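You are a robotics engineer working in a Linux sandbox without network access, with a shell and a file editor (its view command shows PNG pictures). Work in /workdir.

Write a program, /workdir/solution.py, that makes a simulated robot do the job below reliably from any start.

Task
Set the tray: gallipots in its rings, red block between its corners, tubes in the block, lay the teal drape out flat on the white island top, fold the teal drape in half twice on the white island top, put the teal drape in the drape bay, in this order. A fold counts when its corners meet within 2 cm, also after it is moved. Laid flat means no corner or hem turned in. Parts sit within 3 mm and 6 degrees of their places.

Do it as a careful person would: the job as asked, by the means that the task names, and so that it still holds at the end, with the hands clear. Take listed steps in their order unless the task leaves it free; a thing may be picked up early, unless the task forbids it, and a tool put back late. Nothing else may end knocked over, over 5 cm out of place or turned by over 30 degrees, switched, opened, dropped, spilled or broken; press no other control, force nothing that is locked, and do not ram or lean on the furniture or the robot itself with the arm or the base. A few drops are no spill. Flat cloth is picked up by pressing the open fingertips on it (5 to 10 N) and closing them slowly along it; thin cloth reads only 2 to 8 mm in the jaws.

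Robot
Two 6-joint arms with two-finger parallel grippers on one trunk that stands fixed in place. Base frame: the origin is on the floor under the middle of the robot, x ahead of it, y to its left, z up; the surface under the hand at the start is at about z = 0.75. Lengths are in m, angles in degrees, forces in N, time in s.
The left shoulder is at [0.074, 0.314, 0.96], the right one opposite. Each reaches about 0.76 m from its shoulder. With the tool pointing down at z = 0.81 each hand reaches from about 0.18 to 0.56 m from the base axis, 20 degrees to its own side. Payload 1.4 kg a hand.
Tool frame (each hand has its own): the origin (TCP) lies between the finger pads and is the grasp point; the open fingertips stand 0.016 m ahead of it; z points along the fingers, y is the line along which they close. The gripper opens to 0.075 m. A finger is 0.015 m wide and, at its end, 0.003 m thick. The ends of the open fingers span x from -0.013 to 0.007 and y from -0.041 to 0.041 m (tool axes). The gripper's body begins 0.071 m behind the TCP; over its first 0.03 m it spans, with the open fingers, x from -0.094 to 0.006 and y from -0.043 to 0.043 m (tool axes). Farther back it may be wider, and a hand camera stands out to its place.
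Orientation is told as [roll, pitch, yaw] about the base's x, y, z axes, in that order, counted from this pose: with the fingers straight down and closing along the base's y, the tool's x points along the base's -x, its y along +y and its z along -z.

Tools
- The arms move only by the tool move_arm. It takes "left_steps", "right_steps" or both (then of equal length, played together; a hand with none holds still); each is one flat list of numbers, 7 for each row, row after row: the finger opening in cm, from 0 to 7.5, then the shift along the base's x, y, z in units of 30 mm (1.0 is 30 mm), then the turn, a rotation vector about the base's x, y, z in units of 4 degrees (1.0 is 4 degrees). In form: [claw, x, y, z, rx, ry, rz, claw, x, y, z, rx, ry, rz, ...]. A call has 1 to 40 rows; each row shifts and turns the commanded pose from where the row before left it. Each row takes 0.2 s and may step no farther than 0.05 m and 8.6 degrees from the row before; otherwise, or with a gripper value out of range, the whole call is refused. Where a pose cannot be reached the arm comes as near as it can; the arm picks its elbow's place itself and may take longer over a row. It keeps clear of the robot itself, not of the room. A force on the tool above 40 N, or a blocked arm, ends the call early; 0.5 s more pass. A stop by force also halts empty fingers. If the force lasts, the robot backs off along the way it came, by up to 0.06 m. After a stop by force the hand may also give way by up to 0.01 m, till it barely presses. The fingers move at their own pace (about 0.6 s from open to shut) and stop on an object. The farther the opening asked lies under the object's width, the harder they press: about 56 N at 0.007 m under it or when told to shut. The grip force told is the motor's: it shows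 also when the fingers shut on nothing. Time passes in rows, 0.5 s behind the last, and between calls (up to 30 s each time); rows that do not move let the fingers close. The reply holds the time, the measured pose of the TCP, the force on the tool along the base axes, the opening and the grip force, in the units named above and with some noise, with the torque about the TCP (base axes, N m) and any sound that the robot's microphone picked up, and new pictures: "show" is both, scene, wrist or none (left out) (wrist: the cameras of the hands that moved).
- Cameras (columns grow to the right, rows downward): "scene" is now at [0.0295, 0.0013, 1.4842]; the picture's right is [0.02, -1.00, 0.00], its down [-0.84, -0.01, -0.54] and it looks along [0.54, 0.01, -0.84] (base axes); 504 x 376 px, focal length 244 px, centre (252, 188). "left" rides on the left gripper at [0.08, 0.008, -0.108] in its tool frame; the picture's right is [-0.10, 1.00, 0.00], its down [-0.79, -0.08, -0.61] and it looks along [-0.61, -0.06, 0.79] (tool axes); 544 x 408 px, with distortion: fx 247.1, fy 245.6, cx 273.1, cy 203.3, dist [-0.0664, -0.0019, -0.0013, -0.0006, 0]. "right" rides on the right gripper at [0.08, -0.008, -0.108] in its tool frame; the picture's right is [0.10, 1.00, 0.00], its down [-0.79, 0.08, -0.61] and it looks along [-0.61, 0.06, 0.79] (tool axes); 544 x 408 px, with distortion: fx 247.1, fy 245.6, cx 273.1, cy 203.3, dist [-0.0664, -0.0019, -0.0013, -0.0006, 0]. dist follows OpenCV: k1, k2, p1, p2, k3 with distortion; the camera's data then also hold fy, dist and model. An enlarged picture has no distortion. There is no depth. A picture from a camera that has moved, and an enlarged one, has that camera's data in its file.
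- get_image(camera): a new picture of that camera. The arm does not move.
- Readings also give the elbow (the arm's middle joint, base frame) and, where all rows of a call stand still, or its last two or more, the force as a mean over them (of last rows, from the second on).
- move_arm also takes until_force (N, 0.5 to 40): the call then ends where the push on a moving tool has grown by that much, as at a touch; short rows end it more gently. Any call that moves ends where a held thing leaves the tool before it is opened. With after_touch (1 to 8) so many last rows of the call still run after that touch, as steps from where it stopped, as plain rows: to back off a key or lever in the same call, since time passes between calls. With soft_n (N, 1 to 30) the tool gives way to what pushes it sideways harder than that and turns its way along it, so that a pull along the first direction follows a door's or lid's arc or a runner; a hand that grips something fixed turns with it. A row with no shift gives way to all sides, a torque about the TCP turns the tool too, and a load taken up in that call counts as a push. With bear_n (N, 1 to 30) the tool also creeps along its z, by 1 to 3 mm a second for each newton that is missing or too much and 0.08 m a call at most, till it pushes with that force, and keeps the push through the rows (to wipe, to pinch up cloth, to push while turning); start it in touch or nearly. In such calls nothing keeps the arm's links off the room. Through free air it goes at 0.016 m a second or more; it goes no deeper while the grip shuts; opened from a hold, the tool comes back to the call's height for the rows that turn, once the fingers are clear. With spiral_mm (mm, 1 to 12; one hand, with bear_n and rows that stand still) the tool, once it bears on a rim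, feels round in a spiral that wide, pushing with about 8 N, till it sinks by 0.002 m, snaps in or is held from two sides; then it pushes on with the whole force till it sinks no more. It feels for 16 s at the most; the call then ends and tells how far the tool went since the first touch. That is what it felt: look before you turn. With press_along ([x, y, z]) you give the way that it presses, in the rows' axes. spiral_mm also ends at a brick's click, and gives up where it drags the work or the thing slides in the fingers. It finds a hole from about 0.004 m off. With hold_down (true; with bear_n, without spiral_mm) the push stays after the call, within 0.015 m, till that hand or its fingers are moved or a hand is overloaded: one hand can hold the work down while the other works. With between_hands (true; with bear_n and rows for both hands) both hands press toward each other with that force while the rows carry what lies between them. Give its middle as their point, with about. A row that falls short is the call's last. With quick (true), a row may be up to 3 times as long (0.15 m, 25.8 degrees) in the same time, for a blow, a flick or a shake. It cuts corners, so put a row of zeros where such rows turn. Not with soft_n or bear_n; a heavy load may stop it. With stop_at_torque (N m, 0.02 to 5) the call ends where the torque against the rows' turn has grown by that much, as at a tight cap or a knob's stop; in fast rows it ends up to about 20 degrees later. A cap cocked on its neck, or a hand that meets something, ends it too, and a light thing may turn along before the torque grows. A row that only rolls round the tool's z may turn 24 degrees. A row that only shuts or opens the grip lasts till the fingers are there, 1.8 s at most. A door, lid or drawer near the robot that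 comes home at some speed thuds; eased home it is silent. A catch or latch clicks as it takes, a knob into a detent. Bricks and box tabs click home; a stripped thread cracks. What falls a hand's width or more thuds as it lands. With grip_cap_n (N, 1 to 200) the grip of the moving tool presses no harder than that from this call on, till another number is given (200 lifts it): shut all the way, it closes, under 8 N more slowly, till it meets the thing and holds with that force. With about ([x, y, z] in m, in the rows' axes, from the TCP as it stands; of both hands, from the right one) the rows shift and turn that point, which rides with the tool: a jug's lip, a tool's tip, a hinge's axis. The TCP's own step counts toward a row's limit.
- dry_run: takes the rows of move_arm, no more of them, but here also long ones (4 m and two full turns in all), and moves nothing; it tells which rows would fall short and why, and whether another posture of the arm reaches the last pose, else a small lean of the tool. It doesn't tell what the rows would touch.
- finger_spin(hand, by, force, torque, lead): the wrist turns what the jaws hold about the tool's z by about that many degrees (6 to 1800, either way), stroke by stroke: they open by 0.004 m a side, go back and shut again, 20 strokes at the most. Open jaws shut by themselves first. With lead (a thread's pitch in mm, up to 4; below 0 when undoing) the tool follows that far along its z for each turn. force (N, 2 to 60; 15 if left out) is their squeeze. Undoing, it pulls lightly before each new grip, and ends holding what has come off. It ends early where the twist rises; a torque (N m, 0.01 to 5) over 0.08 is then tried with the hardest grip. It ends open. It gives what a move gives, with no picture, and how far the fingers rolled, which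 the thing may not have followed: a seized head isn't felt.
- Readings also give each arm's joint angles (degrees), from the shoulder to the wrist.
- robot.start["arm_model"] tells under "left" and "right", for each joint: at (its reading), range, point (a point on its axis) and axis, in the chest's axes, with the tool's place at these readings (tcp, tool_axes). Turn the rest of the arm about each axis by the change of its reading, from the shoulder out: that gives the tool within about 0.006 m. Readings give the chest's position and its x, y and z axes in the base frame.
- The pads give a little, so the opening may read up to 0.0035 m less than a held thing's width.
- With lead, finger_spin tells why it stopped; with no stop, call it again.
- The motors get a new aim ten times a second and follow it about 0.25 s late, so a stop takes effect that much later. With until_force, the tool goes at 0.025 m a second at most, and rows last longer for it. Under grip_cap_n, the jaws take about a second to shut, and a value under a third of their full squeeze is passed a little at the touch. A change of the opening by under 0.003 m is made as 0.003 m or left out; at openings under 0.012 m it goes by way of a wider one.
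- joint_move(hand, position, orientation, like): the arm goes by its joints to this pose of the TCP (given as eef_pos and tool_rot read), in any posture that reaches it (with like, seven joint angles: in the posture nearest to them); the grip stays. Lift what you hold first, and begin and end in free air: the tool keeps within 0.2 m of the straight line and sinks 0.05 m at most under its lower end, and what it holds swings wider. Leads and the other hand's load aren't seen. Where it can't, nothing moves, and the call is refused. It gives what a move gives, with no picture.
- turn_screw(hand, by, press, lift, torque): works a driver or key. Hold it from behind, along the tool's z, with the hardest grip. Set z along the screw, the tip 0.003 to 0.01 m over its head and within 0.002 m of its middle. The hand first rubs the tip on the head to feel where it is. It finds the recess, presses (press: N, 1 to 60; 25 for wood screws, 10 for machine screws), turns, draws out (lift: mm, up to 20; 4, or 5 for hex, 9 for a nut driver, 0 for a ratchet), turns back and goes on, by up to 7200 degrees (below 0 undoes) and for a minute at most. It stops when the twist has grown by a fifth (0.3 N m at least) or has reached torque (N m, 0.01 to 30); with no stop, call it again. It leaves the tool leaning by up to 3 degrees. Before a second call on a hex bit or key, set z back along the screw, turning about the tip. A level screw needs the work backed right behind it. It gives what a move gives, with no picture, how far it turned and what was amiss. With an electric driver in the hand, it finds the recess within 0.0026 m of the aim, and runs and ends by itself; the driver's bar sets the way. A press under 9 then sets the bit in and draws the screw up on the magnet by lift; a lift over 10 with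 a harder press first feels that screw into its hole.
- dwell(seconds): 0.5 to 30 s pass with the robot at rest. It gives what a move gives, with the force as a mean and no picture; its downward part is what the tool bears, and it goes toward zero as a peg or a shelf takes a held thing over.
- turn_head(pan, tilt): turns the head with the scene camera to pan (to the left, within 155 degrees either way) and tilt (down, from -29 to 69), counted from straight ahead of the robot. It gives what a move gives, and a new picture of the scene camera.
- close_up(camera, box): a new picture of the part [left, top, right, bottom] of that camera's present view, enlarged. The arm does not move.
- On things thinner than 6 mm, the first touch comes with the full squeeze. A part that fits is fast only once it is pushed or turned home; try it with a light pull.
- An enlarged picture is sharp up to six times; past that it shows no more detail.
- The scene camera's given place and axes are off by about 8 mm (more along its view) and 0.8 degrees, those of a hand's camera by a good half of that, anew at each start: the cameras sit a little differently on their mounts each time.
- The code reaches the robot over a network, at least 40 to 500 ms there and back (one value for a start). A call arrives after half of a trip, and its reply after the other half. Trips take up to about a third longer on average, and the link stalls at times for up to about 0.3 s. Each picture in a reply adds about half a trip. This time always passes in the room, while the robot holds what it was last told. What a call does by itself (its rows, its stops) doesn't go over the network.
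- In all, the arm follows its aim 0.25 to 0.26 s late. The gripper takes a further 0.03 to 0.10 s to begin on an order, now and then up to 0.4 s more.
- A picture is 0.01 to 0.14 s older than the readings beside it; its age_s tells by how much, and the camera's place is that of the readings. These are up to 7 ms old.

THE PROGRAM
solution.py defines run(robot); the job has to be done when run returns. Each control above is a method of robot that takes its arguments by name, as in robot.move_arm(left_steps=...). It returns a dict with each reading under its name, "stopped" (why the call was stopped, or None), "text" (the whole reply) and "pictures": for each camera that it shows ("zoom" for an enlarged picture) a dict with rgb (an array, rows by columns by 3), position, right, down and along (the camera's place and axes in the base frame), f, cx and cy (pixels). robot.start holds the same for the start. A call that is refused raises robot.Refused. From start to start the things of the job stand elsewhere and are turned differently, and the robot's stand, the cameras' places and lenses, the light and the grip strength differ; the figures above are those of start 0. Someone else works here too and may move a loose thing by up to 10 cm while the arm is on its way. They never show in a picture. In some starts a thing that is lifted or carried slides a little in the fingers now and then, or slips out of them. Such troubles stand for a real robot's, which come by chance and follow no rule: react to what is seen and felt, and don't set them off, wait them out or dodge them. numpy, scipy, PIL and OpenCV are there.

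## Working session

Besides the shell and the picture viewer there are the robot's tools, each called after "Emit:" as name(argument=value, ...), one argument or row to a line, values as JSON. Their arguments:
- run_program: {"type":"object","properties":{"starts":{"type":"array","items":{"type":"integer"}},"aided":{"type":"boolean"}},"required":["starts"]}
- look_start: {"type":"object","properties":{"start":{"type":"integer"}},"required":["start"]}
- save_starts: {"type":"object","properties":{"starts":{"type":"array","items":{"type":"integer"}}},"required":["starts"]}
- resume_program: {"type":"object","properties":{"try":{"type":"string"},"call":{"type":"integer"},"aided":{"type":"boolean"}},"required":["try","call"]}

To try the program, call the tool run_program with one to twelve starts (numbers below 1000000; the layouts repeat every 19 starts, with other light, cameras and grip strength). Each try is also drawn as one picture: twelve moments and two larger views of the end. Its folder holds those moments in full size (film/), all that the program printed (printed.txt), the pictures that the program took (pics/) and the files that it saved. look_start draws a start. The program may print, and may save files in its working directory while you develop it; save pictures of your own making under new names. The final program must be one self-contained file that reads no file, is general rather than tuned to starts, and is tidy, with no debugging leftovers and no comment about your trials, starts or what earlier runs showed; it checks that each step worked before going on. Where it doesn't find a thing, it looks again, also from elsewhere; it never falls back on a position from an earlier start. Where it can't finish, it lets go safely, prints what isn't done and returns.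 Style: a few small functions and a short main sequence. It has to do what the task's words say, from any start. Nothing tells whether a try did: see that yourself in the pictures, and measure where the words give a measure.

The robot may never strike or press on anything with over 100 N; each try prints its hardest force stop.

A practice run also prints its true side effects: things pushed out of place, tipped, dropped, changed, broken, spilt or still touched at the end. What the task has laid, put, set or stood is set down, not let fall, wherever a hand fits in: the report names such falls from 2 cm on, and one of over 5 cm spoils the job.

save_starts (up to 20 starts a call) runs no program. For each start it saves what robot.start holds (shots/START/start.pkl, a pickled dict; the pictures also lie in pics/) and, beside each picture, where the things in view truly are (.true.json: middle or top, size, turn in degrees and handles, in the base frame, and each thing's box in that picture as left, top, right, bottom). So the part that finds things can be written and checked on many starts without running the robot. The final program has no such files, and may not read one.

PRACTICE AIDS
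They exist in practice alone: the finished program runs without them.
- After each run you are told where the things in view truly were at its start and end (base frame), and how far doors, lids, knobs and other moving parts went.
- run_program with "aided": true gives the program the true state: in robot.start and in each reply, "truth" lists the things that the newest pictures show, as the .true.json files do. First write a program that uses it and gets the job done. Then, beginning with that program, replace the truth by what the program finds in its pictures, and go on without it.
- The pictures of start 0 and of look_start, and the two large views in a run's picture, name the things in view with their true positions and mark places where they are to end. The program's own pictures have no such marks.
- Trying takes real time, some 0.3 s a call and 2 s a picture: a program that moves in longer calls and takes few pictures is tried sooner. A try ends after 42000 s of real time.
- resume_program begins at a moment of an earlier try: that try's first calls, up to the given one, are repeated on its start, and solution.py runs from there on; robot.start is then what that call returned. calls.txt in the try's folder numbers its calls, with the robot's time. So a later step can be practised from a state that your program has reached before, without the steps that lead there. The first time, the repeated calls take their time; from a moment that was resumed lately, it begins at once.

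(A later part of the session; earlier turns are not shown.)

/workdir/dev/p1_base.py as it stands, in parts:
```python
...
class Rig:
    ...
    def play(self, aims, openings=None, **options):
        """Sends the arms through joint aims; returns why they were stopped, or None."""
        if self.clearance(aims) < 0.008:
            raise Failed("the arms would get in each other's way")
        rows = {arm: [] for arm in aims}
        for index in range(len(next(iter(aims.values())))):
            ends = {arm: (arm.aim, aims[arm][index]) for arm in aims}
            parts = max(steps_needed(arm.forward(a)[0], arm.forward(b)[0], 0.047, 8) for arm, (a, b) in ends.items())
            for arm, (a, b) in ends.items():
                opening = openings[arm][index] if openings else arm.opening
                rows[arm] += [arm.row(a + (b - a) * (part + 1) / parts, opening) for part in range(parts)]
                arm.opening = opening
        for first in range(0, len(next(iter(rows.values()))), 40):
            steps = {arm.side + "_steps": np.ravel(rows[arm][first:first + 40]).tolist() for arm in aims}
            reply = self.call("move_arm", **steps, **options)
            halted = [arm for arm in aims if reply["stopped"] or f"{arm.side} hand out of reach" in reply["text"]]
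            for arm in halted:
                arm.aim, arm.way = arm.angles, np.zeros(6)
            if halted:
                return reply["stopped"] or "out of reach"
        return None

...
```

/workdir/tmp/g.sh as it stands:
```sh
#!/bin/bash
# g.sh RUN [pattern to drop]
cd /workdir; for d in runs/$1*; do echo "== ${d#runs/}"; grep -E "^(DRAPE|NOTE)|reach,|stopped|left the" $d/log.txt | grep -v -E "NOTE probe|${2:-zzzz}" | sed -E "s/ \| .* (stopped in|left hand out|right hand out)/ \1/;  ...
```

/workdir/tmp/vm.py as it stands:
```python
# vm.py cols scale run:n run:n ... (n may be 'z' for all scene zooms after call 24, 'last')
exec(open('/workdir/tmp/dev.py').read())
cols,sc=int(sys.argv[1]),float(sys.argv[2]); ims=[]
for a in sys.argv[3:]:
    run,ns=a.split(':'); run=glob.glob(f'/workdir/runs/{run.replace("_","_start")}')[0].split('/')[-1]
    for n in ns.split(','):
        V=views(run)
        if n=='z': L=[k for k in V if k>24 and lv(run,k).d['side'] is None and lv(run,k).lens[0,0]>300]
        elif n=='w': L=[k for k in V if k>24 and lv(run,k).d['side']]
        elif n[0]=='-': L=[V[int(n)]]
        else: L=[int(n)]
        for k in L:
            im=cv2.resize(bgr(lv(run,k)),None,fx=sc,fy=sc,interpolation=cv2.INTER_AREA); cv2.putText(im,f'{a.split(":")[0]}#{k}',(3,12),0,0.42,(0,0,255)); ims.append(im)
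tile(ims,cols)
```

```bash
cd /workdir && cat dev/p4_drape_sight.py dev/p5_drape.py dev/y0.py
```

```text
# ---------------------------------------------------------------- seeing the drape

CLOTH = TOP + 0.002                # height of the drape's hems
DRAPE = np.array([0.412, 0.353])    # its length and width


def teal_mask(view):
    """The drape's pixels, with those that its sheen makes pale."""
    red, green, blue = colours(view)
    hue, strength = (blue < 1.12 * green) & (blue > red), (green - red - 4) / (green + red + 1)
    _, labels = cv2.connectedComponents((hue & (strength > 0.075)).astype(np.uint8))
    sure = np.bincount(labels[hue & (strength > 0.22)], minlength=labels.max() + 1)
    return (sure > np.maximum(20, 0.02 * np.bincount(labels.ravel())))[labels] & (labels > 0)


def teal_outline(view, z=CLOTH):
    """Points along the drape's outline, where it shows against something light."""
    mask = teal_mask(view)
    if mask.sum() < 100:
        return np.zeros((0, 3))
    pixels = outline(view, mask, view.rgb[..., 0])
    lightest = cv2.dilate(colours(view)[0], np.ones((7, 7)))[tuple(np.round(pixels).astype(int).T[::-1])]
    return view.on_level(pixels[lightest > 1.3 * np.median(view.rgb[..., 0][mask]) + 15], z)


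def flat_points(points):
    return np.asarray(points, np.float32)[:, :2].copy()


def survey_drape(rig):
    """The drape's outline in an enlarged picture from the head."""
    for view in head_views(rig):
        patches = [view.on_level(pixels_of(blob), CLOTH) for blob in blobs(teal_mask(view), 300)]
        patch = next((patch for patch in patches if np.linalg.norm(patch.mean(0)[:2]) < 0.85), None)
        if patch is not None and view.shows(view.project(patch)).all():
            hull = cv2.convexHull(flat_points(patch))
            points = teal_outline(rig.zoom(np.vstack([patch + [0.03, 0.03, 0], patch - [0.03, 0.03, 0]])))
            points = points[[cv2.pointPolygonTest(hull, point, True) > -0.015 for point in flat_points(points)]]
            if len(points) > 100:
                return points
    raise Failed("the drape was not found")


def near_hem(points):
    """The left and right ends of the widest side that faces the robot and is about straight."""
    hull = cv2.approxPolyDP(cv2.convexHull(flat_points(points)), 0.005, True)[:, 0]
    hull = np.c_[hull, np.full(len(hull), CLOTH)]
    sides = [(a, b) for a in hull for b in hull
             if a[1] > b[1] and ((a - hull) @ np.cross(unit(a - b), UP)).max() < 0.022]
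    return max(sides, key=lambda side: side[0][1] - side[1][1])


def four_corners(points):
    """The corners of an outline: near left, near right, far right and far left."""
    yaw = wrapped(cv2.minAreaRect(flat_points(points))[2], 90)
    return np.array([points[(points @ toward(yaw + angle)).argmax()] for angle in (135, 225, 315, 45)])


def side_lengths(corners):
    return np.linalg.norm(corners - np.roll(corners, -1, axis=0), axis=1)


def sight_corner(points, guess, along, inward, doubt):
    """The corner of an outline, near the guess, from which its sides run these two ways; or None."""
    near = points[np.linalg.norm((points - guess)[:, :2], axis=1) < doubt + 0.015]
    if not len(near):
        return None
    corner = near[(near @ (along + inward)).argmin()]
    sides = [(np.abs((points - corner) @ a - 0.017) < 0.013) & (np.abs((points - corner) @ b) < 0.015)
             for a, b in ((along, inward), (inward, along))]
    found = np.linalg.norm((corner - guess)[:2]) < doubt and min(side.sum() for side in sides) >= 3
    return corner if found else None


def sight_hem(points, guess, inward):
    """The point of an outline that lies straight in or out from the guess; or None."""
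    depth, aside = (points - guess) @ inward, (points - guess) @ np.cross(UP, inward)
    depth = depth[(np.abs(aside) < 0.025) & (np.abs(depth) < 0.03)]
    return guess + inward * np.median(depth) if len(depth) >= 6 else None


def lies_flat(points):
    """Whether an outline is that of the whole drape, with no corner or hem turned in."""
    corners = four_corners(points)
    shortfall = DRAPE[[1, 0, 1, 0]] - side_lengths(corners)
    polygon = flat_points(corners)
    astray = np.percentile([abs(cv2.pointPolygonTest(polygon, point, True)) for point in flat_points(points)], 99)
    return np.abs(shortfall).max() < 0.02 and astray < 0.018


# ---------------------------------------------------------------- holding the drape by a hem

FINGER_END = 0.016
BESIDE = 0.008                 # a hem is taken with one finger on it and one so far beside it
PRESS = 10
LEANS, ROLLS = np.arange(-35, 51, 5), np.arange(-42, 91, 6)
P = dict(bite=0.028, slack=0.018, reach=0.012, land=0.003, bite2=0.032, reach2=0.012, sweep=0.025)


class Hold:
    """A hand's place on a hem, so far along it from a corner; `inward` points across the hem into the cloth."""

    def __init__(self, arm, corner, along, reach, inward, side, lean=0, roll=0):
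        self.arm, self.corner, self.along, self.reach, self.inward = arm, corner, along, reach, inward
        self.side, self.lean, self.roll = side, lean, roll
        self.aside = 0      # from the middle of the fingertips to the guided one, along the tool's y

    @property
    def tip(self):
        return placed(self.arm.pose, [0, self.aside, FINGER_END])

    def pose(self, tip, lean, roll):
        """The tool's pose, leaning along the hem and rolled inwards about it, with the fingertips there."""
        upright = hand_pose(tip, heading(self.inward) + 90 * self.side, lean)
        axes = turn(np.cross(self.inward, UP) * np.radians(roll)) @ upright[:3, :3]
        return frame(tip - axes @ [0, self.aside, FINGER_END], axes)

    def sight(self, view, doubt):
        """Finds the corner, and the hand's place on the hem, in a picture; tells whether both show."""
        points = teal_outline(view)
        corner = sight_corner(points, self.corner, self.along, self.inward, doubt)
        hem = None if corner is None else sight_hem(points, corner + self.along * self.reach, self.inward)
        if hem is not None:
            self.corner, self.hem = corner, level(hem, TOP)
        return hem is not None

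    def ease(self, tips, roll, other, rolls=ROLLS, force=0):
        """The lean and roll nearest to the wanted ones that reach these places at ease beside the other arm."""
        best = (np.inf, None)
        for cost, *tilt in sorted((1.5 * abs(a - self.lean) + abs(b - roll), a, b) for a in LEANS for b in rolls):
            if cost >= best[0]:
                break
            for tip in tips:
                cost += self.arm.strain(self.pose(tip, *tilt), other, force) / len(tips) if cost < best[0] else 0
            best = min(best, (cost, tilt), key=lambda option: option[0])
        if best[1] is None:
            raise Failed(f"the drape is out of the {self.arm.side} arm's reach")
        return best[1]


def look_at_hem(rig, hold, tilt):
    """Brings the hand over its place on the hem, and returns a picture that shows the corner."""
    arm = hold.arm
    for back, doubt in ((0.07, 0.04), (0.15, 0.12), (0.07, 0.04), (0.11, 0.12), (0.07, 0.04)):
        tip = level(hold.corner + hold.along * hold.reach + hold.inward * 0.01, TOP)
        away = unit(UP * 0.4 - hold.pose(tip, *hold.ease([tip], tilt, NO_BALLS))[:3, 2])
        over = tip + away * back
        rig.travel({arm: hold.pose(over, *hold.ease([tip + UP * 0.01, over], tilt, rig.hull_beside(arm)))})
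        view = rig.look(arm)
        if hold.sight(view, doubt) and doubt < 0.05:
            return view
    raise Slipped("the drape's hem was not where it had been seen")


def scoop(rig, hold, tilt, bite):
    """Presses one fingertip on the cloth and sweeps the hem up against it with the other."""
    arm = hold.arm
    for bite in bite + np.array([0, 0.003, 0.006, 0.009]):
        arm.opening = opening = bite + BESIDE
        view = look_at_hem(rig, hold, tilt)
        for _ in range(4):
            tip = hold.hem + hold.inward * (bite - opening / 2)
            lean, _ = hold.ease([tip, tip + hold.inward * opening / 2], tilt, rig.hull_beside(arm), [tilt], PRESS)
            lower = rig.press(arm, hold.pose(tip, lean, tilt), PRESS)
            view.refresh()
            hold.sight(view, 0.04)
            off = (hold.tip - hold.hem) @ hold.inward + opening / 2 - bite
            log('NOTE press', arm.side, round(lower, 4), 'lean', lean, 'off', round(off, 4), 'J3', round(np.degrees(arm.angles[2])))
            if abs(lower) < 0.004 and abs(off) < 0.004:
                break
        inner = level(hold.tip + hold.inward * opening / 2, TOP)
        widths = np.r_[np.arange(opening - 0.005, 0.0115, -0.005), 0]
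        poses = [hold.pose(inner - hold.inward * max(width, 0.003) / 2, lean, tilt) for width in widths]
        if rig.play({arm: arm.aims(poses, -PRESS * UP)}, {arm: widths}):
            rig.grip([arm], 0)
        rig.move({arm: [shifted(poses[-1], UP * 0.012)]}, speed=0.05, learn=False)
        hold.taken = (inner - hold.hem) @ hold.inward
        log('NOTE scoop', arm.side, arm.width, 'taken', round(hold.taken, 4), 'reach', round((inner - hold.corner) @ hold.along, 4))
        if arm.width > 0.0008:
            hold.reach, hold.start, hold.lean = (inner - hold.corner) @ hold.along, inner, lean
            return
        rig.grip([arm], opening)
        rig.move({arm: [shifted(poses[0], UP * 0.05)]})
    raise Failed("the drape's hem could not be picked up")


def carry(rig, ways, rolls=None, speed=0.12, spare=0):
    """Takes the fingertips of each hold through its points, all in step."""
    last, paths = {hold: hold.tip for hold in ways}, {hold.arm: [] for hold in ways}
    hulls = {arm: arm.hull(arm.angles + arm.offsets) for arm in rig.arms}
    for index, ends in enumerate(zip(*ways.values())):
        count = int(max(np.linalg.norm(end - last[hold]) for hold, end in zip(ways, ends)) / (0.6 * speed)) + 1
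        for tips in np.linspace(list(last.values()), ends, count + 1)[1:]:
            for hold, tip in zip(ways, tips):
                arm, other = hold.arm, hulls[rig.other(hold.arm)]
                pose = hold.pose(tip, *hold.ease([tip + spare], hold.roll if rolls is None else rolls[index], other))
                paths[arm].append(pose)
                hulls[arm] = arm.hull(arm.solve(pose)[0] + arm.offsets)
        last = dict(zip(ways, ends))
    rig.move(paths, speed=speed)
    if any(hold.arm.opening == 0 and hold.arm.width < 0.0008 for hold in ways):
        raise Slipped("the drape slipped out of the fingers")


def let_go(rig, holds, way, stroke, surface=TOP):
    """Sets the hem down, opens the fingers towards the side where it is to fall, and strokes it down that way."""
    widths, aims = [0.012, 0.026, 0.04], {}
    for hold in holds:
        pose = shifted(hold.arm.pose, UP * (surface + 0.003 - hold.tip[2]))
        for _ in range(2):
            lower = rig.press(hold.arm, pose, 4)
            log('NOTE touch', hold.arm.side, round(lower, 4), (hold.arm.pose - pose)[:2, 3], 'roll', np.degrees(np.arcsin(pose[:3, 2] @ way)).round())
            if abs(lower) < 0.006:
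                break
        closing = pose[:3, 1] * np.sign(pose[:3, 1] @ way)
        opened = [shifted(hold.arm.pose, closing * width / 2 + UP * (0.003 + max(0, -closing[2]) * width)) for width in widths]
        aims[hold.arm] = hold.arm.aims(opened, np.zeros(3))
    rig.play(aims, {hold.arm: widths for hold in holds})
    if stroke:
        rig.move({hold.arm: [shifted(hold.arm.pose, way * stroke + UP * 0.002)] for hold in holds}, speed=0.06, learn=False)
    carry(rig, {hold: hold.tip + np.outer([0, -stroke], way) + np.outer([0.035, 0.09], UP) for hold in holds})
    for hold in holds[::-1]:
        rig.travel({hold.arm: rest_pose(hold.arm)})


def easiest(arm, poses, other=NO_BALLS, force=0):
    """The first of some lists of poses that the arm takes at ease, else the least awkward one."""
    best = (np.inf, None)
    for option in poses:
        strain = max(arm.strain(pose, other, force) for pose in option)
        if strain == 0:
            return option
        best = min(best, (strain, option), key=lambda found: found[0])
    if best[1] is None:
        raise Failed(f"a place is out of the {arm.side} arm's reach")
    return best[1]


def slide_cloth(rig, arm, point, shift, force=5):
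    """Presses the shut fingertips on the top layer of the cloth and slides it along."""
    ends = [level(point, CLOTH), level(point + shift, CLOTH)]
    hands = (hand_pose([0, 0, 0], arm.bearing(point) + yaw, lean) for lean in range(0, 51, 5) for yaw in (0, 45, -45, 90, -90))
    start, end = easiest(arm, ([shifted(hand, tip - hand[:3, 2] * FINGER_END) for tip in ends] for hand in hands),
                         rig.hull_beside(arm), force)
    arm.opening = 0.012
    rig.travel({arm: shifted(start, UP * 0.04)})
    for _ in range(3):
        if abs(rig.press(arm, start, force)) < 0.004:
            break
    start, way = arm.pose, unit(shift)
    done, push = 0.0, force * (0.5 * way - UP)
    for _ in range(3):
        lead = np.linalg.norm(shift) - done if done else 0
        steps = np.linspace(done, np.linalg.norm(shift) + lead, 2 + int(np.linalg.norm(shift) / 0.006))[1:]
        rig.play({arm: arm.aims([shifted(start, way * step) for step in steps], push)})
        done = (arm.point - start[:3, 3]) @ way
        log('NOTE slide', start[:3, 3], shift, arm.point - start[:3, 3])
        if done > np.linalg.norm(shift) - 0.002:
            break
    rig.move({arm: [shifted(arm.pose, UP * 0.012), shifted(arm.pose, UP * 0.07)]}, speed=0.08, learn=False)


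# ---------------------------------------------------------------- spreading, folding and stowing the drape

def within_reach(rig):
    """The ends of the drape's near hem, after they have been pushed clear of the robot."""
    for _ in range(3):
        left, right = near_hem(survey_drape(rig))
        across = unit(left - right)
        ends = [(rig.left, left, -across), (rig.right, right, across)]
        close = [(arm, end, along) for arm, end, along in ends if end[0] < 0.258]
        for arm, end, along in close:
            slide_cloth(rig, arm, end + np.cross(across, UP) * 0.05 + along * 0.05, toward(0) * (0.28 - end[0]))
            rig.travel({arm: rest_pose(arm)})
        if not close:
            return left, right
    raise Failed("the drape's hem lies too near the robot")


def spread(rig, tray):
    """Lifts the drape by its near hem till it hangs free, swings it out and lays it down towards the robot."""
    left, right = within_reach(rig)
    across = unit(left - right)
    inward = np.cross(across, UP)
    holds = [Hold(rig.left, left, -across, 0.03, inward, -1), Hold(rig.right, right, across, 0.03, inward, -1)]
    for hold in holds:
        scoop(rig, hold, 1, 0.029)
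    high = DRAPE[0] - holds[0].taken + 0.035
    carry(rig, {hold: [hold.start + inward * 0.1 + UP * 0.17, hold.start + inward * 0.12 + UP * high] for hold in holds},
          [20, 60])
    rim = placed(tray, TRAY_RIM).min(0)
    corner = level([max(0.262, rim[0] - 0.017), rim[1] - 0.037], TOP)
    span, run = np.linalg.norm(holds[0].start - holds[1].start), 0.625 - corner[0]
    for hold in holds:
        hold.inward, hold.lean = toward(0), 0
    ends = {hold: corner + [hold.taken, -holds[0].reach - aside, 0] for hold, aside in zip(holds, (0, span))}
    carry(rig, {hold: [end + [run - 0.135, 0, high]] for hold, end in ends.items()}, [75])
    rig.call("dwell", seconds=1.5)
    path = np.array([[run, 0, high], [run - 0.02, 0, run - 0.02], [0.2, 0, 0.225], [0.03, 0, 0.065]])
    carry(rig, {hold: end + path for hold, end in ends.items()}, [75, 70, 45, 10], speed=0.23)
    carry(rig, {hold: [end + UP * 0.02] for hold, end in ends.items()}, speed=0.08)
    let_go(rig, holds, toward(180), 0)


def smooth(rig):
    """Draws the far corners forward where a ridge keeps a side short."""
    corners = four_corners(survey_drape(rig))
    for near, far, other in (corners[[0, 3, 2]], corners[[1, 2, 3]]):
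        way, short = unit(far - near), DRAPE[0] - np.linalg.norm(far - near)
        if short > 0.014:
            slide_cloth(rig, rig.right, far - way * 0.06 + unit(other - far) * 0.045, way * (short - 0.006))
    rig.travel({rig.right: rest_pose(rig.right)})


def fold(rig, holds, length, tilt, bite, crease):
    """Lifts a hem, which draws the opposite one nearer, and lays its corners on that one's.

    The crease comes to lie so far from where the lifted hem was.
    """
    way = holds[0].inward
    for hold in holds[::-1]:
        scoop(rig, hold, tilt, bite)
        carry(rig, {hold: [hold.start + UP * 0.015]}, speed=0.08)
    span, half, ahead = np.linalg.norm(holds[0].start - holds[1].start), length / 2 - bite, crease - 0.02 - bite
    carry(rig, {hold: hold.start + hold.along * P['slack'] / 2 + np.outer([0, ahead, ahead, ahead + 0.005], way)
                + np.outer([0.06, half, half + 0.06, half], UP) for hold in holds})
    free = {hold: hold.corner + way * (crease + length / 2) for hold in holds}
    for short, up in (([], []), ([0.45], [0.68]), ([0.22, 0.07], [0.42, 0.22])):
        ends = {hold: level(free[hold] + hold.along * hold.reach - way * (hold.taken + P['land']), TOP) for hold in holds}
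        closer = max(0, np.linalg.norm(ends[holds[0]] - ends[holds[1]]) - span) / 2
        if short:
            carry(rig, {hold: ends[hold] + (closer + P['slack'] / 2) * hold.along + half * (np.outer(up, UP) - np.outer(short, way))
                        for hold in holds}, speed=0.1)
        for hold in holds if len(short) < 2 else []:
            seen = sight_corner(teal_outline(rig.look(hold.arm)), free[hold], hold.along, -way, 0.07)
            log('NOTE free', hold.arm.side, None if seen is None else (seen[:2], (seen - free[hold])[:2]))
            free[hold] = free[hold] if seen is None else seen
    for hold in holds:
        hold.roll = max(hold.roll, 6)
    carry(rig, {hold: [ends[hold] + closer * hold.along + UP * 0.02] for hold in holds}, speed=0.1, spare=way * 0.04)
    rig.settle({hold.arm: shifted(hold.arm.pose, ends[hold] + closer * hold.along + UP * 0.018 - hold.tip) for hold in holds}, 0.002, 2)
    log('NOTE closer', round(closer, 4), 'tips', [hold.tip for hold in holds], [np.degrees(hold.arm.angles[2]).round() for hold in holds])
    probe(rig, 'over')
    let_go(rig, holds, way, P['sweep'], CLOTH)


def fold_across(rig, tray):
    """The first fold: the left hem goes over onto the right one."""
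    near, _, _, far = four_corners(survey_drape(rig))
    along = unit(far - near)
    way = np.cross(along, UP)
    crease = min(-0.055, placed(tray, TRAY_RIM)[:, 1].min() - 0.03)
    fold(rig, [Hold(rig.left, near, along, P['reach'], way, 1, roll=6),
               Hold(rig.right, far, -along, P['reach'], way, 1, lean=35, roll=-24)],
         DRAPE[1], 1, P['bite'], (near[1] + far[1]) / 2 - crease)


def fold_lengthwise(rig):
    """The second fold: the strip's near end goes over onto its far end."""
    left, right, far_right, far_left = four_corners(survey_drape(rig))
    way = unit(far_left + far_right - left - right)
    across = np.cross(UP, way)
    fold(rig, [Hold(rig.left, left, -across, 0.02, way, -1),
               Hold(rig.right, right, across, P['reach2'], way, 1, lean=35, roll=-6)], DRAPE[0], 3, P['bite2'], 0.045)


def stow(rig, tray):
    """Takes the folded drape by its left side and draws it into the bay."""
    near, right, _, far = corners = four_corners(survey_drape(rig))
    along, width = unit(far - near), side_lengths(corners)[[0, 2]].mean()
    hold = Hold(rig.left, near, along, np.linalg.norm(far - near) / 2, np.cross(along, UP), 1)
    scoop(rig, hold, 5, 0.035)
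    probe(rig, 'held')
    hanging = width - hold.taken
    end = placed(tray, BAY + [0, width / 2 - hold.taken, 0])
    hold.inward = -tray[:3, 1]
    aside = level([end[0], hold.start[1] + 0.03], TOP + hanging - 0.015)
    carry(rig, {hold: [hold.start + UP * 0.07, aside]})
    probe(rig, 'up')
    carry(rig, {hold: [end + hold.inward * 0.11 + UP * (hanging - 0.015), end + hold.inward * 0.03 + UP * 0.05, end + UP * 0.012]})
    probe(rig, 'in')
    let_go(rig, [hold], -hold.inward, 0)

P.update(reach=0.015,slack=0.004,roll=-12,rollR=-12,land=0.003,leanL=15,arc=0.016)
def pairs(rig,name,ps=((0,3),(1,2))):
    c=corners(rig); log('NOTE',name,[((c[a]-c[b])*1000).round().astype(int).tolist() for a,b in ps]); return c
def lay_down(rig,holds,way,surface):
    widths,aims=[0.008,0.02,0.032],{}
    for hold in holds:
        pose=shifted(hold.arm.pose,UP*(surface+0.003-hold.tip[2]))
        for _ in range(2):
            lower=rig.press(hold.arm,pose,4)
            log('NOTE touch',hold.arm.side,round(lower,4),(hold.arm.pose-pose)[:2,3],'roll',np.degrees(np.arcsin(pose[:3,2]@way)).round(),'lean',np.degrees(np.arcsin(pose[:3,2]@np.cross(way,UP))).round(),'J3',np.degrees(hold.arm.angles[2]).round())
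            if abs(lower)<0.006: break
        hold.foot=level(hold.tip,surface)
        sign=np.sign(pose[:3,1]@way); closing=pose[:3,1]*sign
        hold.arm_aims=aims[hold.arm]=hold.arm.aims([shifted(hold.arm.pose,closing*w/2+UP*(0.004+max(0,-closing[2])*w)) for w in widths],np.zeros(3))
        hold.aside,hold.roll=-sign*widths[-1]/2,6
    pairs(rig,'down'); probe(rig,'down')
    rig.play(aims,{hold.arm:widths for hold in holds}); probe(rig,'opened')
    carry(rig,{hold:hold.foot+np.outer([0,0.014,0.028,0.04],way)+np.outer([P['arc'],P['arc'],0.009,0.005],UP) for hold in holds},speed=0.05)
    carry(rig,{hold:[hold.foot+way*0.04+UP*0.04,hold.foot+UP*0.1] for hold in holds})
    for hold in holds[::-1]: rig.travel({hold.arm:rest_pose(hold.arm)})
def fold(rig,holds,length,tilt,bite,far):
    way=holds[0].inward
    for hold in holds[::-1]:
        scoop(rig,hold,tilt,bite)
        carry(rig,{hold:[hold.start+UP*0.015]},speed=0.08)
    span,half=np.linalg.norm(holds[0].start-holds[1].start),length/2-bite
    ahead=0.255-np.mean([hold.start[0] for hold in holds]); high=length-bite+0.055-(far-0.255)
    carry(rig,{hold:hold.start+hold.along*P['slack']/2+np.outer([0,ahead,ahead,ahead+0.02],way)+np.outer([0.06,half,high,half],UP) for hold in holds})
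    free={hold:hold.corner+way*(far-np.mean([h.corner[0] for h in holds])) for hold in holds}
    def ends():
        ends={hold:level(free[hold]+hold.along*hold.reach-way*(hold.taken+P['land']),TOP) for hold in holds}
        closer=np.linalg.norm(ends[holds[0]]-ends[holds[1]])-span
        log('NOTE closer',round(closer,4))
        return {hold:ends[hold]+hold.along*max(0,closer+P['slack'])/2 for hold in holds}
    for hold in holds: hold.roll=P['roll'] if hold.arm is rig.left else P['rollR']
    holds[0].lean=max(holds[0].lean,P['leanL']); seen=set()
    for short,up in (([],[]),([0.5],[0.68]),([0.27],[0.44]),([0.1],[0.24])):
        if short: carry(rig,{hold:end+half*(np.outer(up,UP)-np.outer(short,way)) for hold,end in ends().items()},speed=0.1)
        for hold in holds[::-1] if short!=[0.5] else []:
            corner=sight_corner(teal_outline(rig.look(hold.arm)),free[hold],hold.along,-way,0.03 if hold in seen else 0.06)
            c=corners(); true=c[np.linalg.norm(c-free[hold],axis=1).argmin()]
            log('NOTE free',hold.arm.side,None if corner is None else ((corner-free[hold])[:2]*1000).round(),None if corner is None else ((corner-true)[:2]*1000).round())
            if corner is not None:
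                for other in set(holds)-seen-{hold}: free[other]=free[other]+corner-free[hold]
                free[hold]=corner; seen.add(hold)
    last=ends()
    carry(rig,{hold:[end+UP*0.02] for hold,end in last.items()},speed=0.08)
    rig.settle({hold.arm:shifted(hold.arm.pose,end+UP*0.018-hold.tip) for hold,end in last.items()},0.0015,2)
    lay_down(rig,holds,way,CLOTH)
def fold1(rig,tray):
    left,right,far_right,far_left=four_corners(survey_drape(rig))
    way=unit(far_left+far_right-left-right); across=np.cross(UP,way)
    holds=[Hold(rig.left,left,-across,P['reach'],way,-1,lean=15),Hold(rig.right,right,across,P['reach'],way,-1)]
    fold(rig,holds,DRAPE[0],1,0.028,tray[0,3]+0.125)
def fold2(rig,tray):
    left,right,far_right,far_left=four_corners(survey_drape(rig))
    way=unit(far_left+far_right-left-right); across=np.cross(UP,way)
    holds=[Hold(rig.left,left,-across,0.018,way,-1,lean=15),Hold(rig.right,right,across,0.018,way,-1,lean=-35)]
    fold(rig,holds,DRAPE[1],3,0.032,max(0.425,tray[0,3]+0.1))
def fingertip_poses(rig,arm,tips,force,other,yaws=(0,45,-45,90,-90),leans=range(10,51,5)):
    hands=(hand_pose([0,0,0],arm.bearing(tips[len(tips)//2])+yaw,lean) for lean in leans for yaw in yaws)
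    return easiest(arm,([shifted(hand,level(tip,CLOTH)-hand[:3,2]*FINGER_END) for tip in tips] for hand in hands),other,force)
def put_finger(rig,arm,pose,force):
    arm.opening=0
    rig.travel({arm:shifted(pose,UP*0.05)})
    for _ in range(3):
        if abs(rig.press(arm,pose,force))<0.004: break
def lift_fingers(rig,arms):
    rig.move({arm:[shifted(arm.pose,UP*0.012),shifted(arm.pose,UP*0.08)] for arm in arms},speed=0.08,learn=False)
    for arm in arms: rig.travel({arm:rest_pose(arm)})
def turn_strip(rig,tray):
    c=four_corners(survey_drape(rig)); mid=c.mean(0); a0=heading(c[0]+c[3]-c[1]-c[2]); y=placed(tray,TRAY_RIM)[:,1].min()
    x=max(0.445,tray[0,3]+0.11)
    knots=np.array([[*mid[:2],a0],[x-.015,y-.235,120],[x+.02,y-.205,150],[x,y-.14,180]])
    path=np.vstack([np.linspace(a,b,4)[1:] for a,b in zip(knots,knots[1:])]); path=np.vstack([knots[:1],path])
    poses={}; other=NO_BALLS
    for arm,s in zip(rig.arms,(1,-1)):
        poses[arm]=fingertip_poses(rig,arm,[level(p,CLOTH)+s*0.12*toward(p[2]) for p in path],4,other,leans=range(30 if s>0 else 15,51,5))
        other=np.vstack([arm.hull(arm.solve(shifted(p,UP*z))[0]+arm.offsets) for p in poses[arm][-1:] for z in (0,0.08)])
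        put_finger(rig,arm,poses[arm][0],4)
    rig.move({arm:poses[arm][1:] for arm in rig.arms},speed=0.08,push=-4*UP)
    lift_fingers(rig,rig.arms)
def twist(rig,path,force=5):
    arm=rig.right; arm.opening=OPEN
    y0=-path[-1][1]/2
    poses=easiest(arm,([hand_pose(level(p,CLOTH+FINGER_END),y0+t+k) for p,t in path] for k in (0,20,-20,40)),rig.hull_beside(arm),force)
    rig.travel({arm:shifted(poses[0],UP*0.05)})
    for _ in range(3):
        if abs(rig.press(arm,poses[0],force))<0.004: break
    rig.move({arm:poses[1:]},speed=0.06,push=-force*UP)
    lift_fingers(rig,[arm])
def turn_packet(rig,tray):
    c=four_corners(survey_drape(rig)); mid=c.mean(0); a=wrapped(heading(c[2]+c[3]-c[0]-c[1]))
    y=placed(tray,TRAY_RIM)[:,1].min(); aside=level([0.40,y-0.16],CLOTH)
    twist(rig,[(mid,0),(aside,-45-a/2),(level([0.42,y-0.125],CLOTH),-90-a)])
def stow(rig,tray):
    near,right,_,far=c=four_corners(survey_drape(rig))
    along,width=unit(far-near),side_lengths(c)[[0,2]].mean()
    hold=Hold(rig.left,near,along,np.linalg.norm(far-near)/2,np.cross(along,UP),1,lean=20)
    scoop(rig,hold,4,0.035); probe(rig,'held')
    end=placed(tray,BAY+[0,width/2-hold.taken+0.012,0])
    hold.inward=-tray[:3,1]; hold.roll=10
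    carry(rig,{hold:[hold.start+UP*0.06,level([end[0],hold.start[1]+0.04],TOP+0.11)]},speed=0.08); probe(rig,'up')
    carry(rig,{hold:[end+hold.inward*0.1+UP*0.09,end+hold.inward*0.03+UP*0.05,end+UP*0.02]},speed=0.08); probe(rig,'in')
    let_go(rig,[hold],-hold.inward,0,FLOOR+0.002)
```

```bash
cd /workdir && ls runs | tail -12; ls runs/053_start4 | head -80 | tr '\n' ' '; tmp/g.sh 053_start4 | head -40
```

```text
050_start13
050_start3
050_start4
050_start8
050_start9
051_start0
051_start3
052_start3
052_start4
052_start9
053_start3
053_start4
cal.pkl calls.txt film film.png log.txt pics printed.txt solution.py view_000.pkl view_002.pkl view_003.pkl view_005.pkl view_007.pkl view_009.pkl view_011.pkl view_014.pkl view_016.pkl view_018.pkl view_020.pkl view_022.pkl view_023.pkl view_025.pkl view_027.pkl view_029.pkl view_033.pkl view_034.pkl view_038.pkl view_039.pkl view_045.pkl view_046.pkl view_049.pkl view_050.pkl view_052.pkl view_055.pkl view_057.pkl view_060.pkl view_061.pkl view_063.pkl view_065.pkl view_067.pkl view_070.pkl view_071.pkl view_073.pkl view_077.pkl view_079.pkl view_082.pkl view_083.pkl view_085.pkl view_087.pkl view_089.pkl view_092.pkl view_093.pkl view_095.pkl view_098.pkl view_100.pkl view_103.pkl view_104.pkl view_106.pkl view_110.pkl view_112.pkl == 053_start4
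survey 2 1 2 
see gallipot 25 80 302.2 313.8 748.4 
see gallipot 27 104 301.8 315.2 748.1 
see gallipot 29 84 299.5 315.6 751. 
width .0399 lean .0 J3 130.0
held 33 97 2.3 .2 -.3 .2 -.8 0. 
place 97 -2.3 .5 -.9 0. 1. -.2 
 off 3.5 -1.4 36.3 true-est .2 -.9 -.3 tilt 0
held 38 86 -.1 -.9 -.4 -.1 -.2 0. 
place 86 .8 0. -.1 -.2 -.2 .1 
 off -.9 -.7 7.3 true-est -1. .5 -.3 tilt 1
 off true-est -1.2 -1.5 -.7 tilt 0
sits 45 107 .6 -1.5 -.2 -1.9 -1.8 .5 
survey 3 1 2 
see gallipot 52 91 433.4 338.1 747.7 
see gallipot 55 100 434.6 339.1 747.8 
see gallipot 57 0 None
SLIPPED the gallipot is not where it was seen
survey 3 1 2 
see gallipot 63 90 433.6 338.2 747.7 
see gallipot 65 99 434.4 339.3 747.4 
see gallipot 67 0 None
SLIPPED the gallipot is not where it was seen
survey 3 1 2 
see gallipot 73 88 433.5 338. 747.9 
see gallipot 77 97 434.3 339.6 747.5 
see gallipot 79 0 None
SLIPPED the gallipot is not where it was seen
survey 3 1 2 
see gallipot 85 88 434.5 338.1 748. 
see gallipot 87 102 434.4 339.5 747.8 
see gallipot 89 0 None
SLIPPED the gallipot is not where it was seen
survey 3 1 2 
see gallipot 95 93 433.7 338.3 748. 
see gallipot 98 93 433.9 339.2 748. 
see gallipot 100 0 None
SLIPPED the gallipot is not where it was seen
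survey 3 1 2 
```

```bash
cd /workdir && python3 tmp/vm.py 3 1 053_4:23,50,52,55,57,45
```

```text
(no output)
```

View /workdir/tmp/m.png

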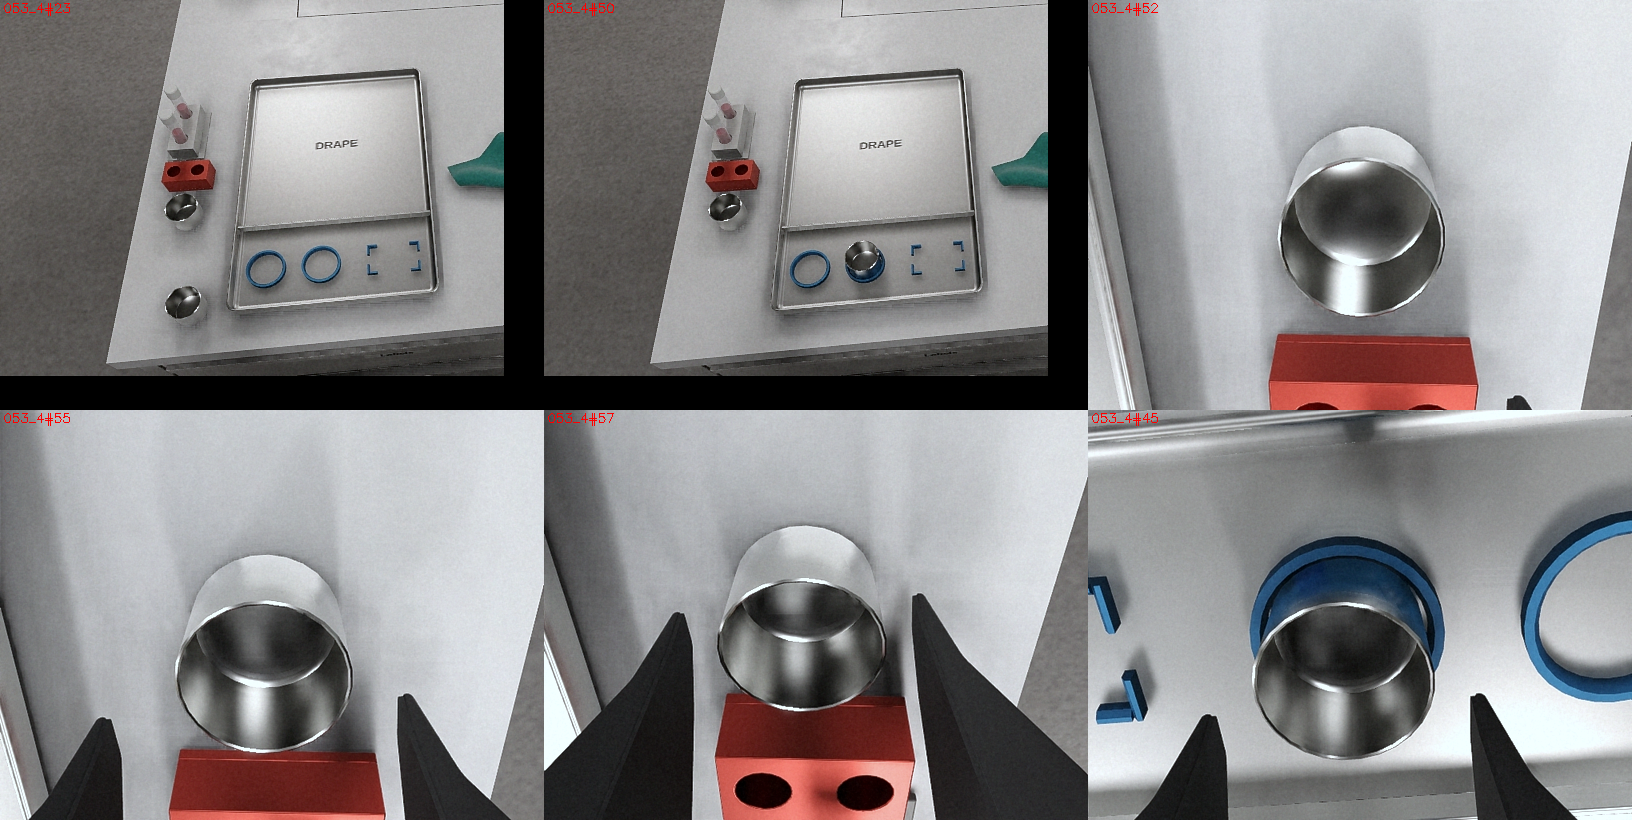

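```bash
cd /workdir && grep -n "see tube" runs/053_start3/log.txt | head -3; awk '/see tube/{f=1} f' runs/053_start3/log.txt | sed -E 's/ \{.*//; s/ +/ /g; s/move_arm //' | cut -c1-150 | sed -n 8,62p
```

```text
155:NOTE see tube 112 111 [616.  450.1 758.3]
158:NOTE see tube 114 109 [620.1 449.7 758.2]
162:NOTE see tube 117 111 [621.7 449.9 757.6]
NOTE see tube 117 111 [621.7 449.9 757.6]
#118 t=209.4 | l n=1 at [0.6225 0.4508 0.8311] err [2.4 1.1 1.1][-0. 0.4 -0.9 0.1 0.2 0.2] F[-5.7 -1. 0.3] w=0.017 g=15.8
NOTE width 0.017 lean 30.0 J3 49.0
#119 t=211.8 | l n=5 at [0.6199 0.4491 0.8706] err [-1.6 -0.7 -1.3][ 0.1 0.3 -0.5 0.8 0.4 0.2] F[-6.7 -1.2 -1.1] w=0.017 g=16.2 
#120 t=216.7 | l n=19 at [0.3289 0.1425 0.8866] err [ 2. -0.5 1.5][ 0.1 0.2 -0.5 0.1 0.5 0.6] F[ 4.1 -0.9 -1. ] w=0.017 g=16.0 
#121 close_up t=None
NOTE held 121 110 [ 0.2 -1.4 -3.6 -1.2 -0.1 -0. ]
NOTE place 31 None
NOTE off [ 15.3 -23.3 27.9] true-est [ 0.8 2.8 -2.9] tilt 0
#122 t=219.0 | l n=3 at [0.317 0.1565 0.8776] err [-0.7 -1.9 -1.2][ 0.3 0.1 0.3 -0.6 -0. 0.2] F[ 3.6 -1.5 0.6] w=0.017 g=15.6 
#123 close_up t=None
NOTE held 123 100 [-0.8 1.3 1.5 -0.6 -0.2 0. ]
NOTE place 43 None
NOTE off [-1.6 -0.5 20.3] true-est [ 0.7 -0.5 -3.3] tilt 1
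#124 t=221.3 | l n=2 at [0.3196 0.1538 0.8626] err [-2.8 4.2 -7. ][-0.2 0.4 1. -0.5 0.3 -0.5] F[-1.3 1.9 0.2] w=0.017 g=16.4 
#125 t=222.6 | l n=2 at [0.3214 0.1475 0.8618] err [-3.3 1.6 -2.8][0.1 0.1 0.3 0.4 0.1 0. ] F[-4.7 2.8 0. ] w=0.017 g=15.8 
#126 close_up t=None
NOTE held 126 87 [-0.4 0.7 0.3 -0.9 -0.6 0. ]
NOTE place 43 None
NOTE off [-5.9 4.7 4.8] true-est [ 1.8 -0.6 -3.8] tilt 2
#127 t=224.7 | l n=2 at [0.3278 0.1425 0.8602] err [ 0.4 1.1 -0.7][-0.3 -0. 0.2 -0.3 -0.2 -0.2] F[-2.6 1.9 0.6] w=0.017 g=16.3 
#128 t=225.9 | l n=1 at [0.3289 0.1404 0.8599] err [0.5 0.4 1. ][-0.1 -0.1 -0.1 0.1 -0. -0.1] F[-2. 2.7 0.6] w=0.017 g=16.0 
#129 close_up t=None
NOTE held 129 105 [-0. -0.1 0.3 -0.2 -0.2 0. ]
NOTE place 41 None
NOTE off [ 1.1 -0.7 3.3] true-est [ 2.4 -0.8 -3.3] tilt 3
#130 t=228.5 | l n=4 at [0.3329 0.1345 0.858 ] err [ 2.7 -3.3 7.9][ 0.2 -0.9 -0.7 0.4 0. 0.2] F[-1. 0.8 5.9] w=0.017 g=15.5 
#131 t=230.2 | l n=4 at [0.3331 0.1345 0.8515] err [ 3.5 -4. 4.3][ 0.1 -0.2 -0.5 -0.4 -0.4 0.2] F[-0.2 -0.4 2.1] w=0.017 g=16.1 
#132 close_up t=None
NOTE level 132 0.018143222895248105 [ 0.0037 -0.004 -0.0051]
NOTE off true-est [-1. 0.6 -2.9] tilt 9
#133 t=232.4 | l n=3 at [0.3348 0.1336 0.8443] err [ 5. -4.7 10.4][ 0. -1. -1. 0.5 -0.5 0.2] F[-2.4 0.9 8.7] w=0.017 g=16.2 
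#134 close_up t=None
NOTE level 134 0.012099528748280249 [ 0.0054 -0.0049 -0.0123]
NOTE off true-est [-2. 0.6 -2.6] tilt 10
#135 t=235.0 | l n=5 at [0.3309 0.1383 0.8824] err [ 1.4 -0.1 1. ][-0.1 -0.2 0.1 -0.4 0. -0.1] F[-2. -0.8 -2.2] w=0.017 g=16.5 
#136 close_up t=None
NOTE held 136 117 [-4.8 4.7 1.2 2.9 3.3 0.1]
NOTE place 30 None
NOTE off [ 7.8 -14. 27. ] true-est [ 1.7 -2.5 -4.9] tilt 8
#137 t=237.3 | l n=3 at [0.322 0.1521 0.8768] err [-0.1 1. 0.8][ 0. -0.1 -0.3 0.6 0.3 -0.3] F[ 3.1 -1.5 0.6] w=0.017 g=16.0 
#138 close_up t=None
NOTE held 138 107 [-0.6 0.1 -0.2 0.3 0.4 0. ]
NOTE place 38 None
NOTE off [ 1. -0.4 20.7] true-est [ 2. -2.8 -4.7] tilt 5
#139 t=239.4 | l n=2 at [0.3246 0.1448 0.868 ] err [ 0.1 -2.1 -0.1][ 0.3 0.3 -0.2 -0.1 -0. -0.1] F[-0.3 1. 1.7] w=0.017 g=16.0 
#140 t=240.6 | l n=1 at [0.3238 0.1449 0.8605] err [-2.7 1.7 -3. ][0.1 0.2 0.2 0.5 0.3 0.2] F[-2.2 1.4 0.8] w=0.017 g=15.7 
#141 close_up t=None
NOTE held 141 102 [ 0.1 -0.2 -0.1 -0.3 -0.1 0. ]
NOTE place 41 None
NOTE off [-4.9 4.3 4.3] true-est [ 4.5 -1.5 -4.3] tilt 5
#142 t=242.5 | l n=1 at [0.3304 0.1393 0.8611] err [ 2.1 -1.3 1.1][ 0. 0.2 -0.2 -0.3 -0. 0. ] F[-3.7 1.4 -0.6] w=0.017 g=16.2 
#143 t=243.6 | l n=1 at [0.3311 0.1377 0.8605] err [ 1.8 -1.5 2.6][ 0.3 -0.3 -0.1 -0.3 0.5 0.1] F[0.1 0.8 2.8] w=0.017 g=15.5 
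#144 close_up t=None
NOTE held 144 109 [-0.1 -0.2 -0.4 0.3 0.4 0. ]
```

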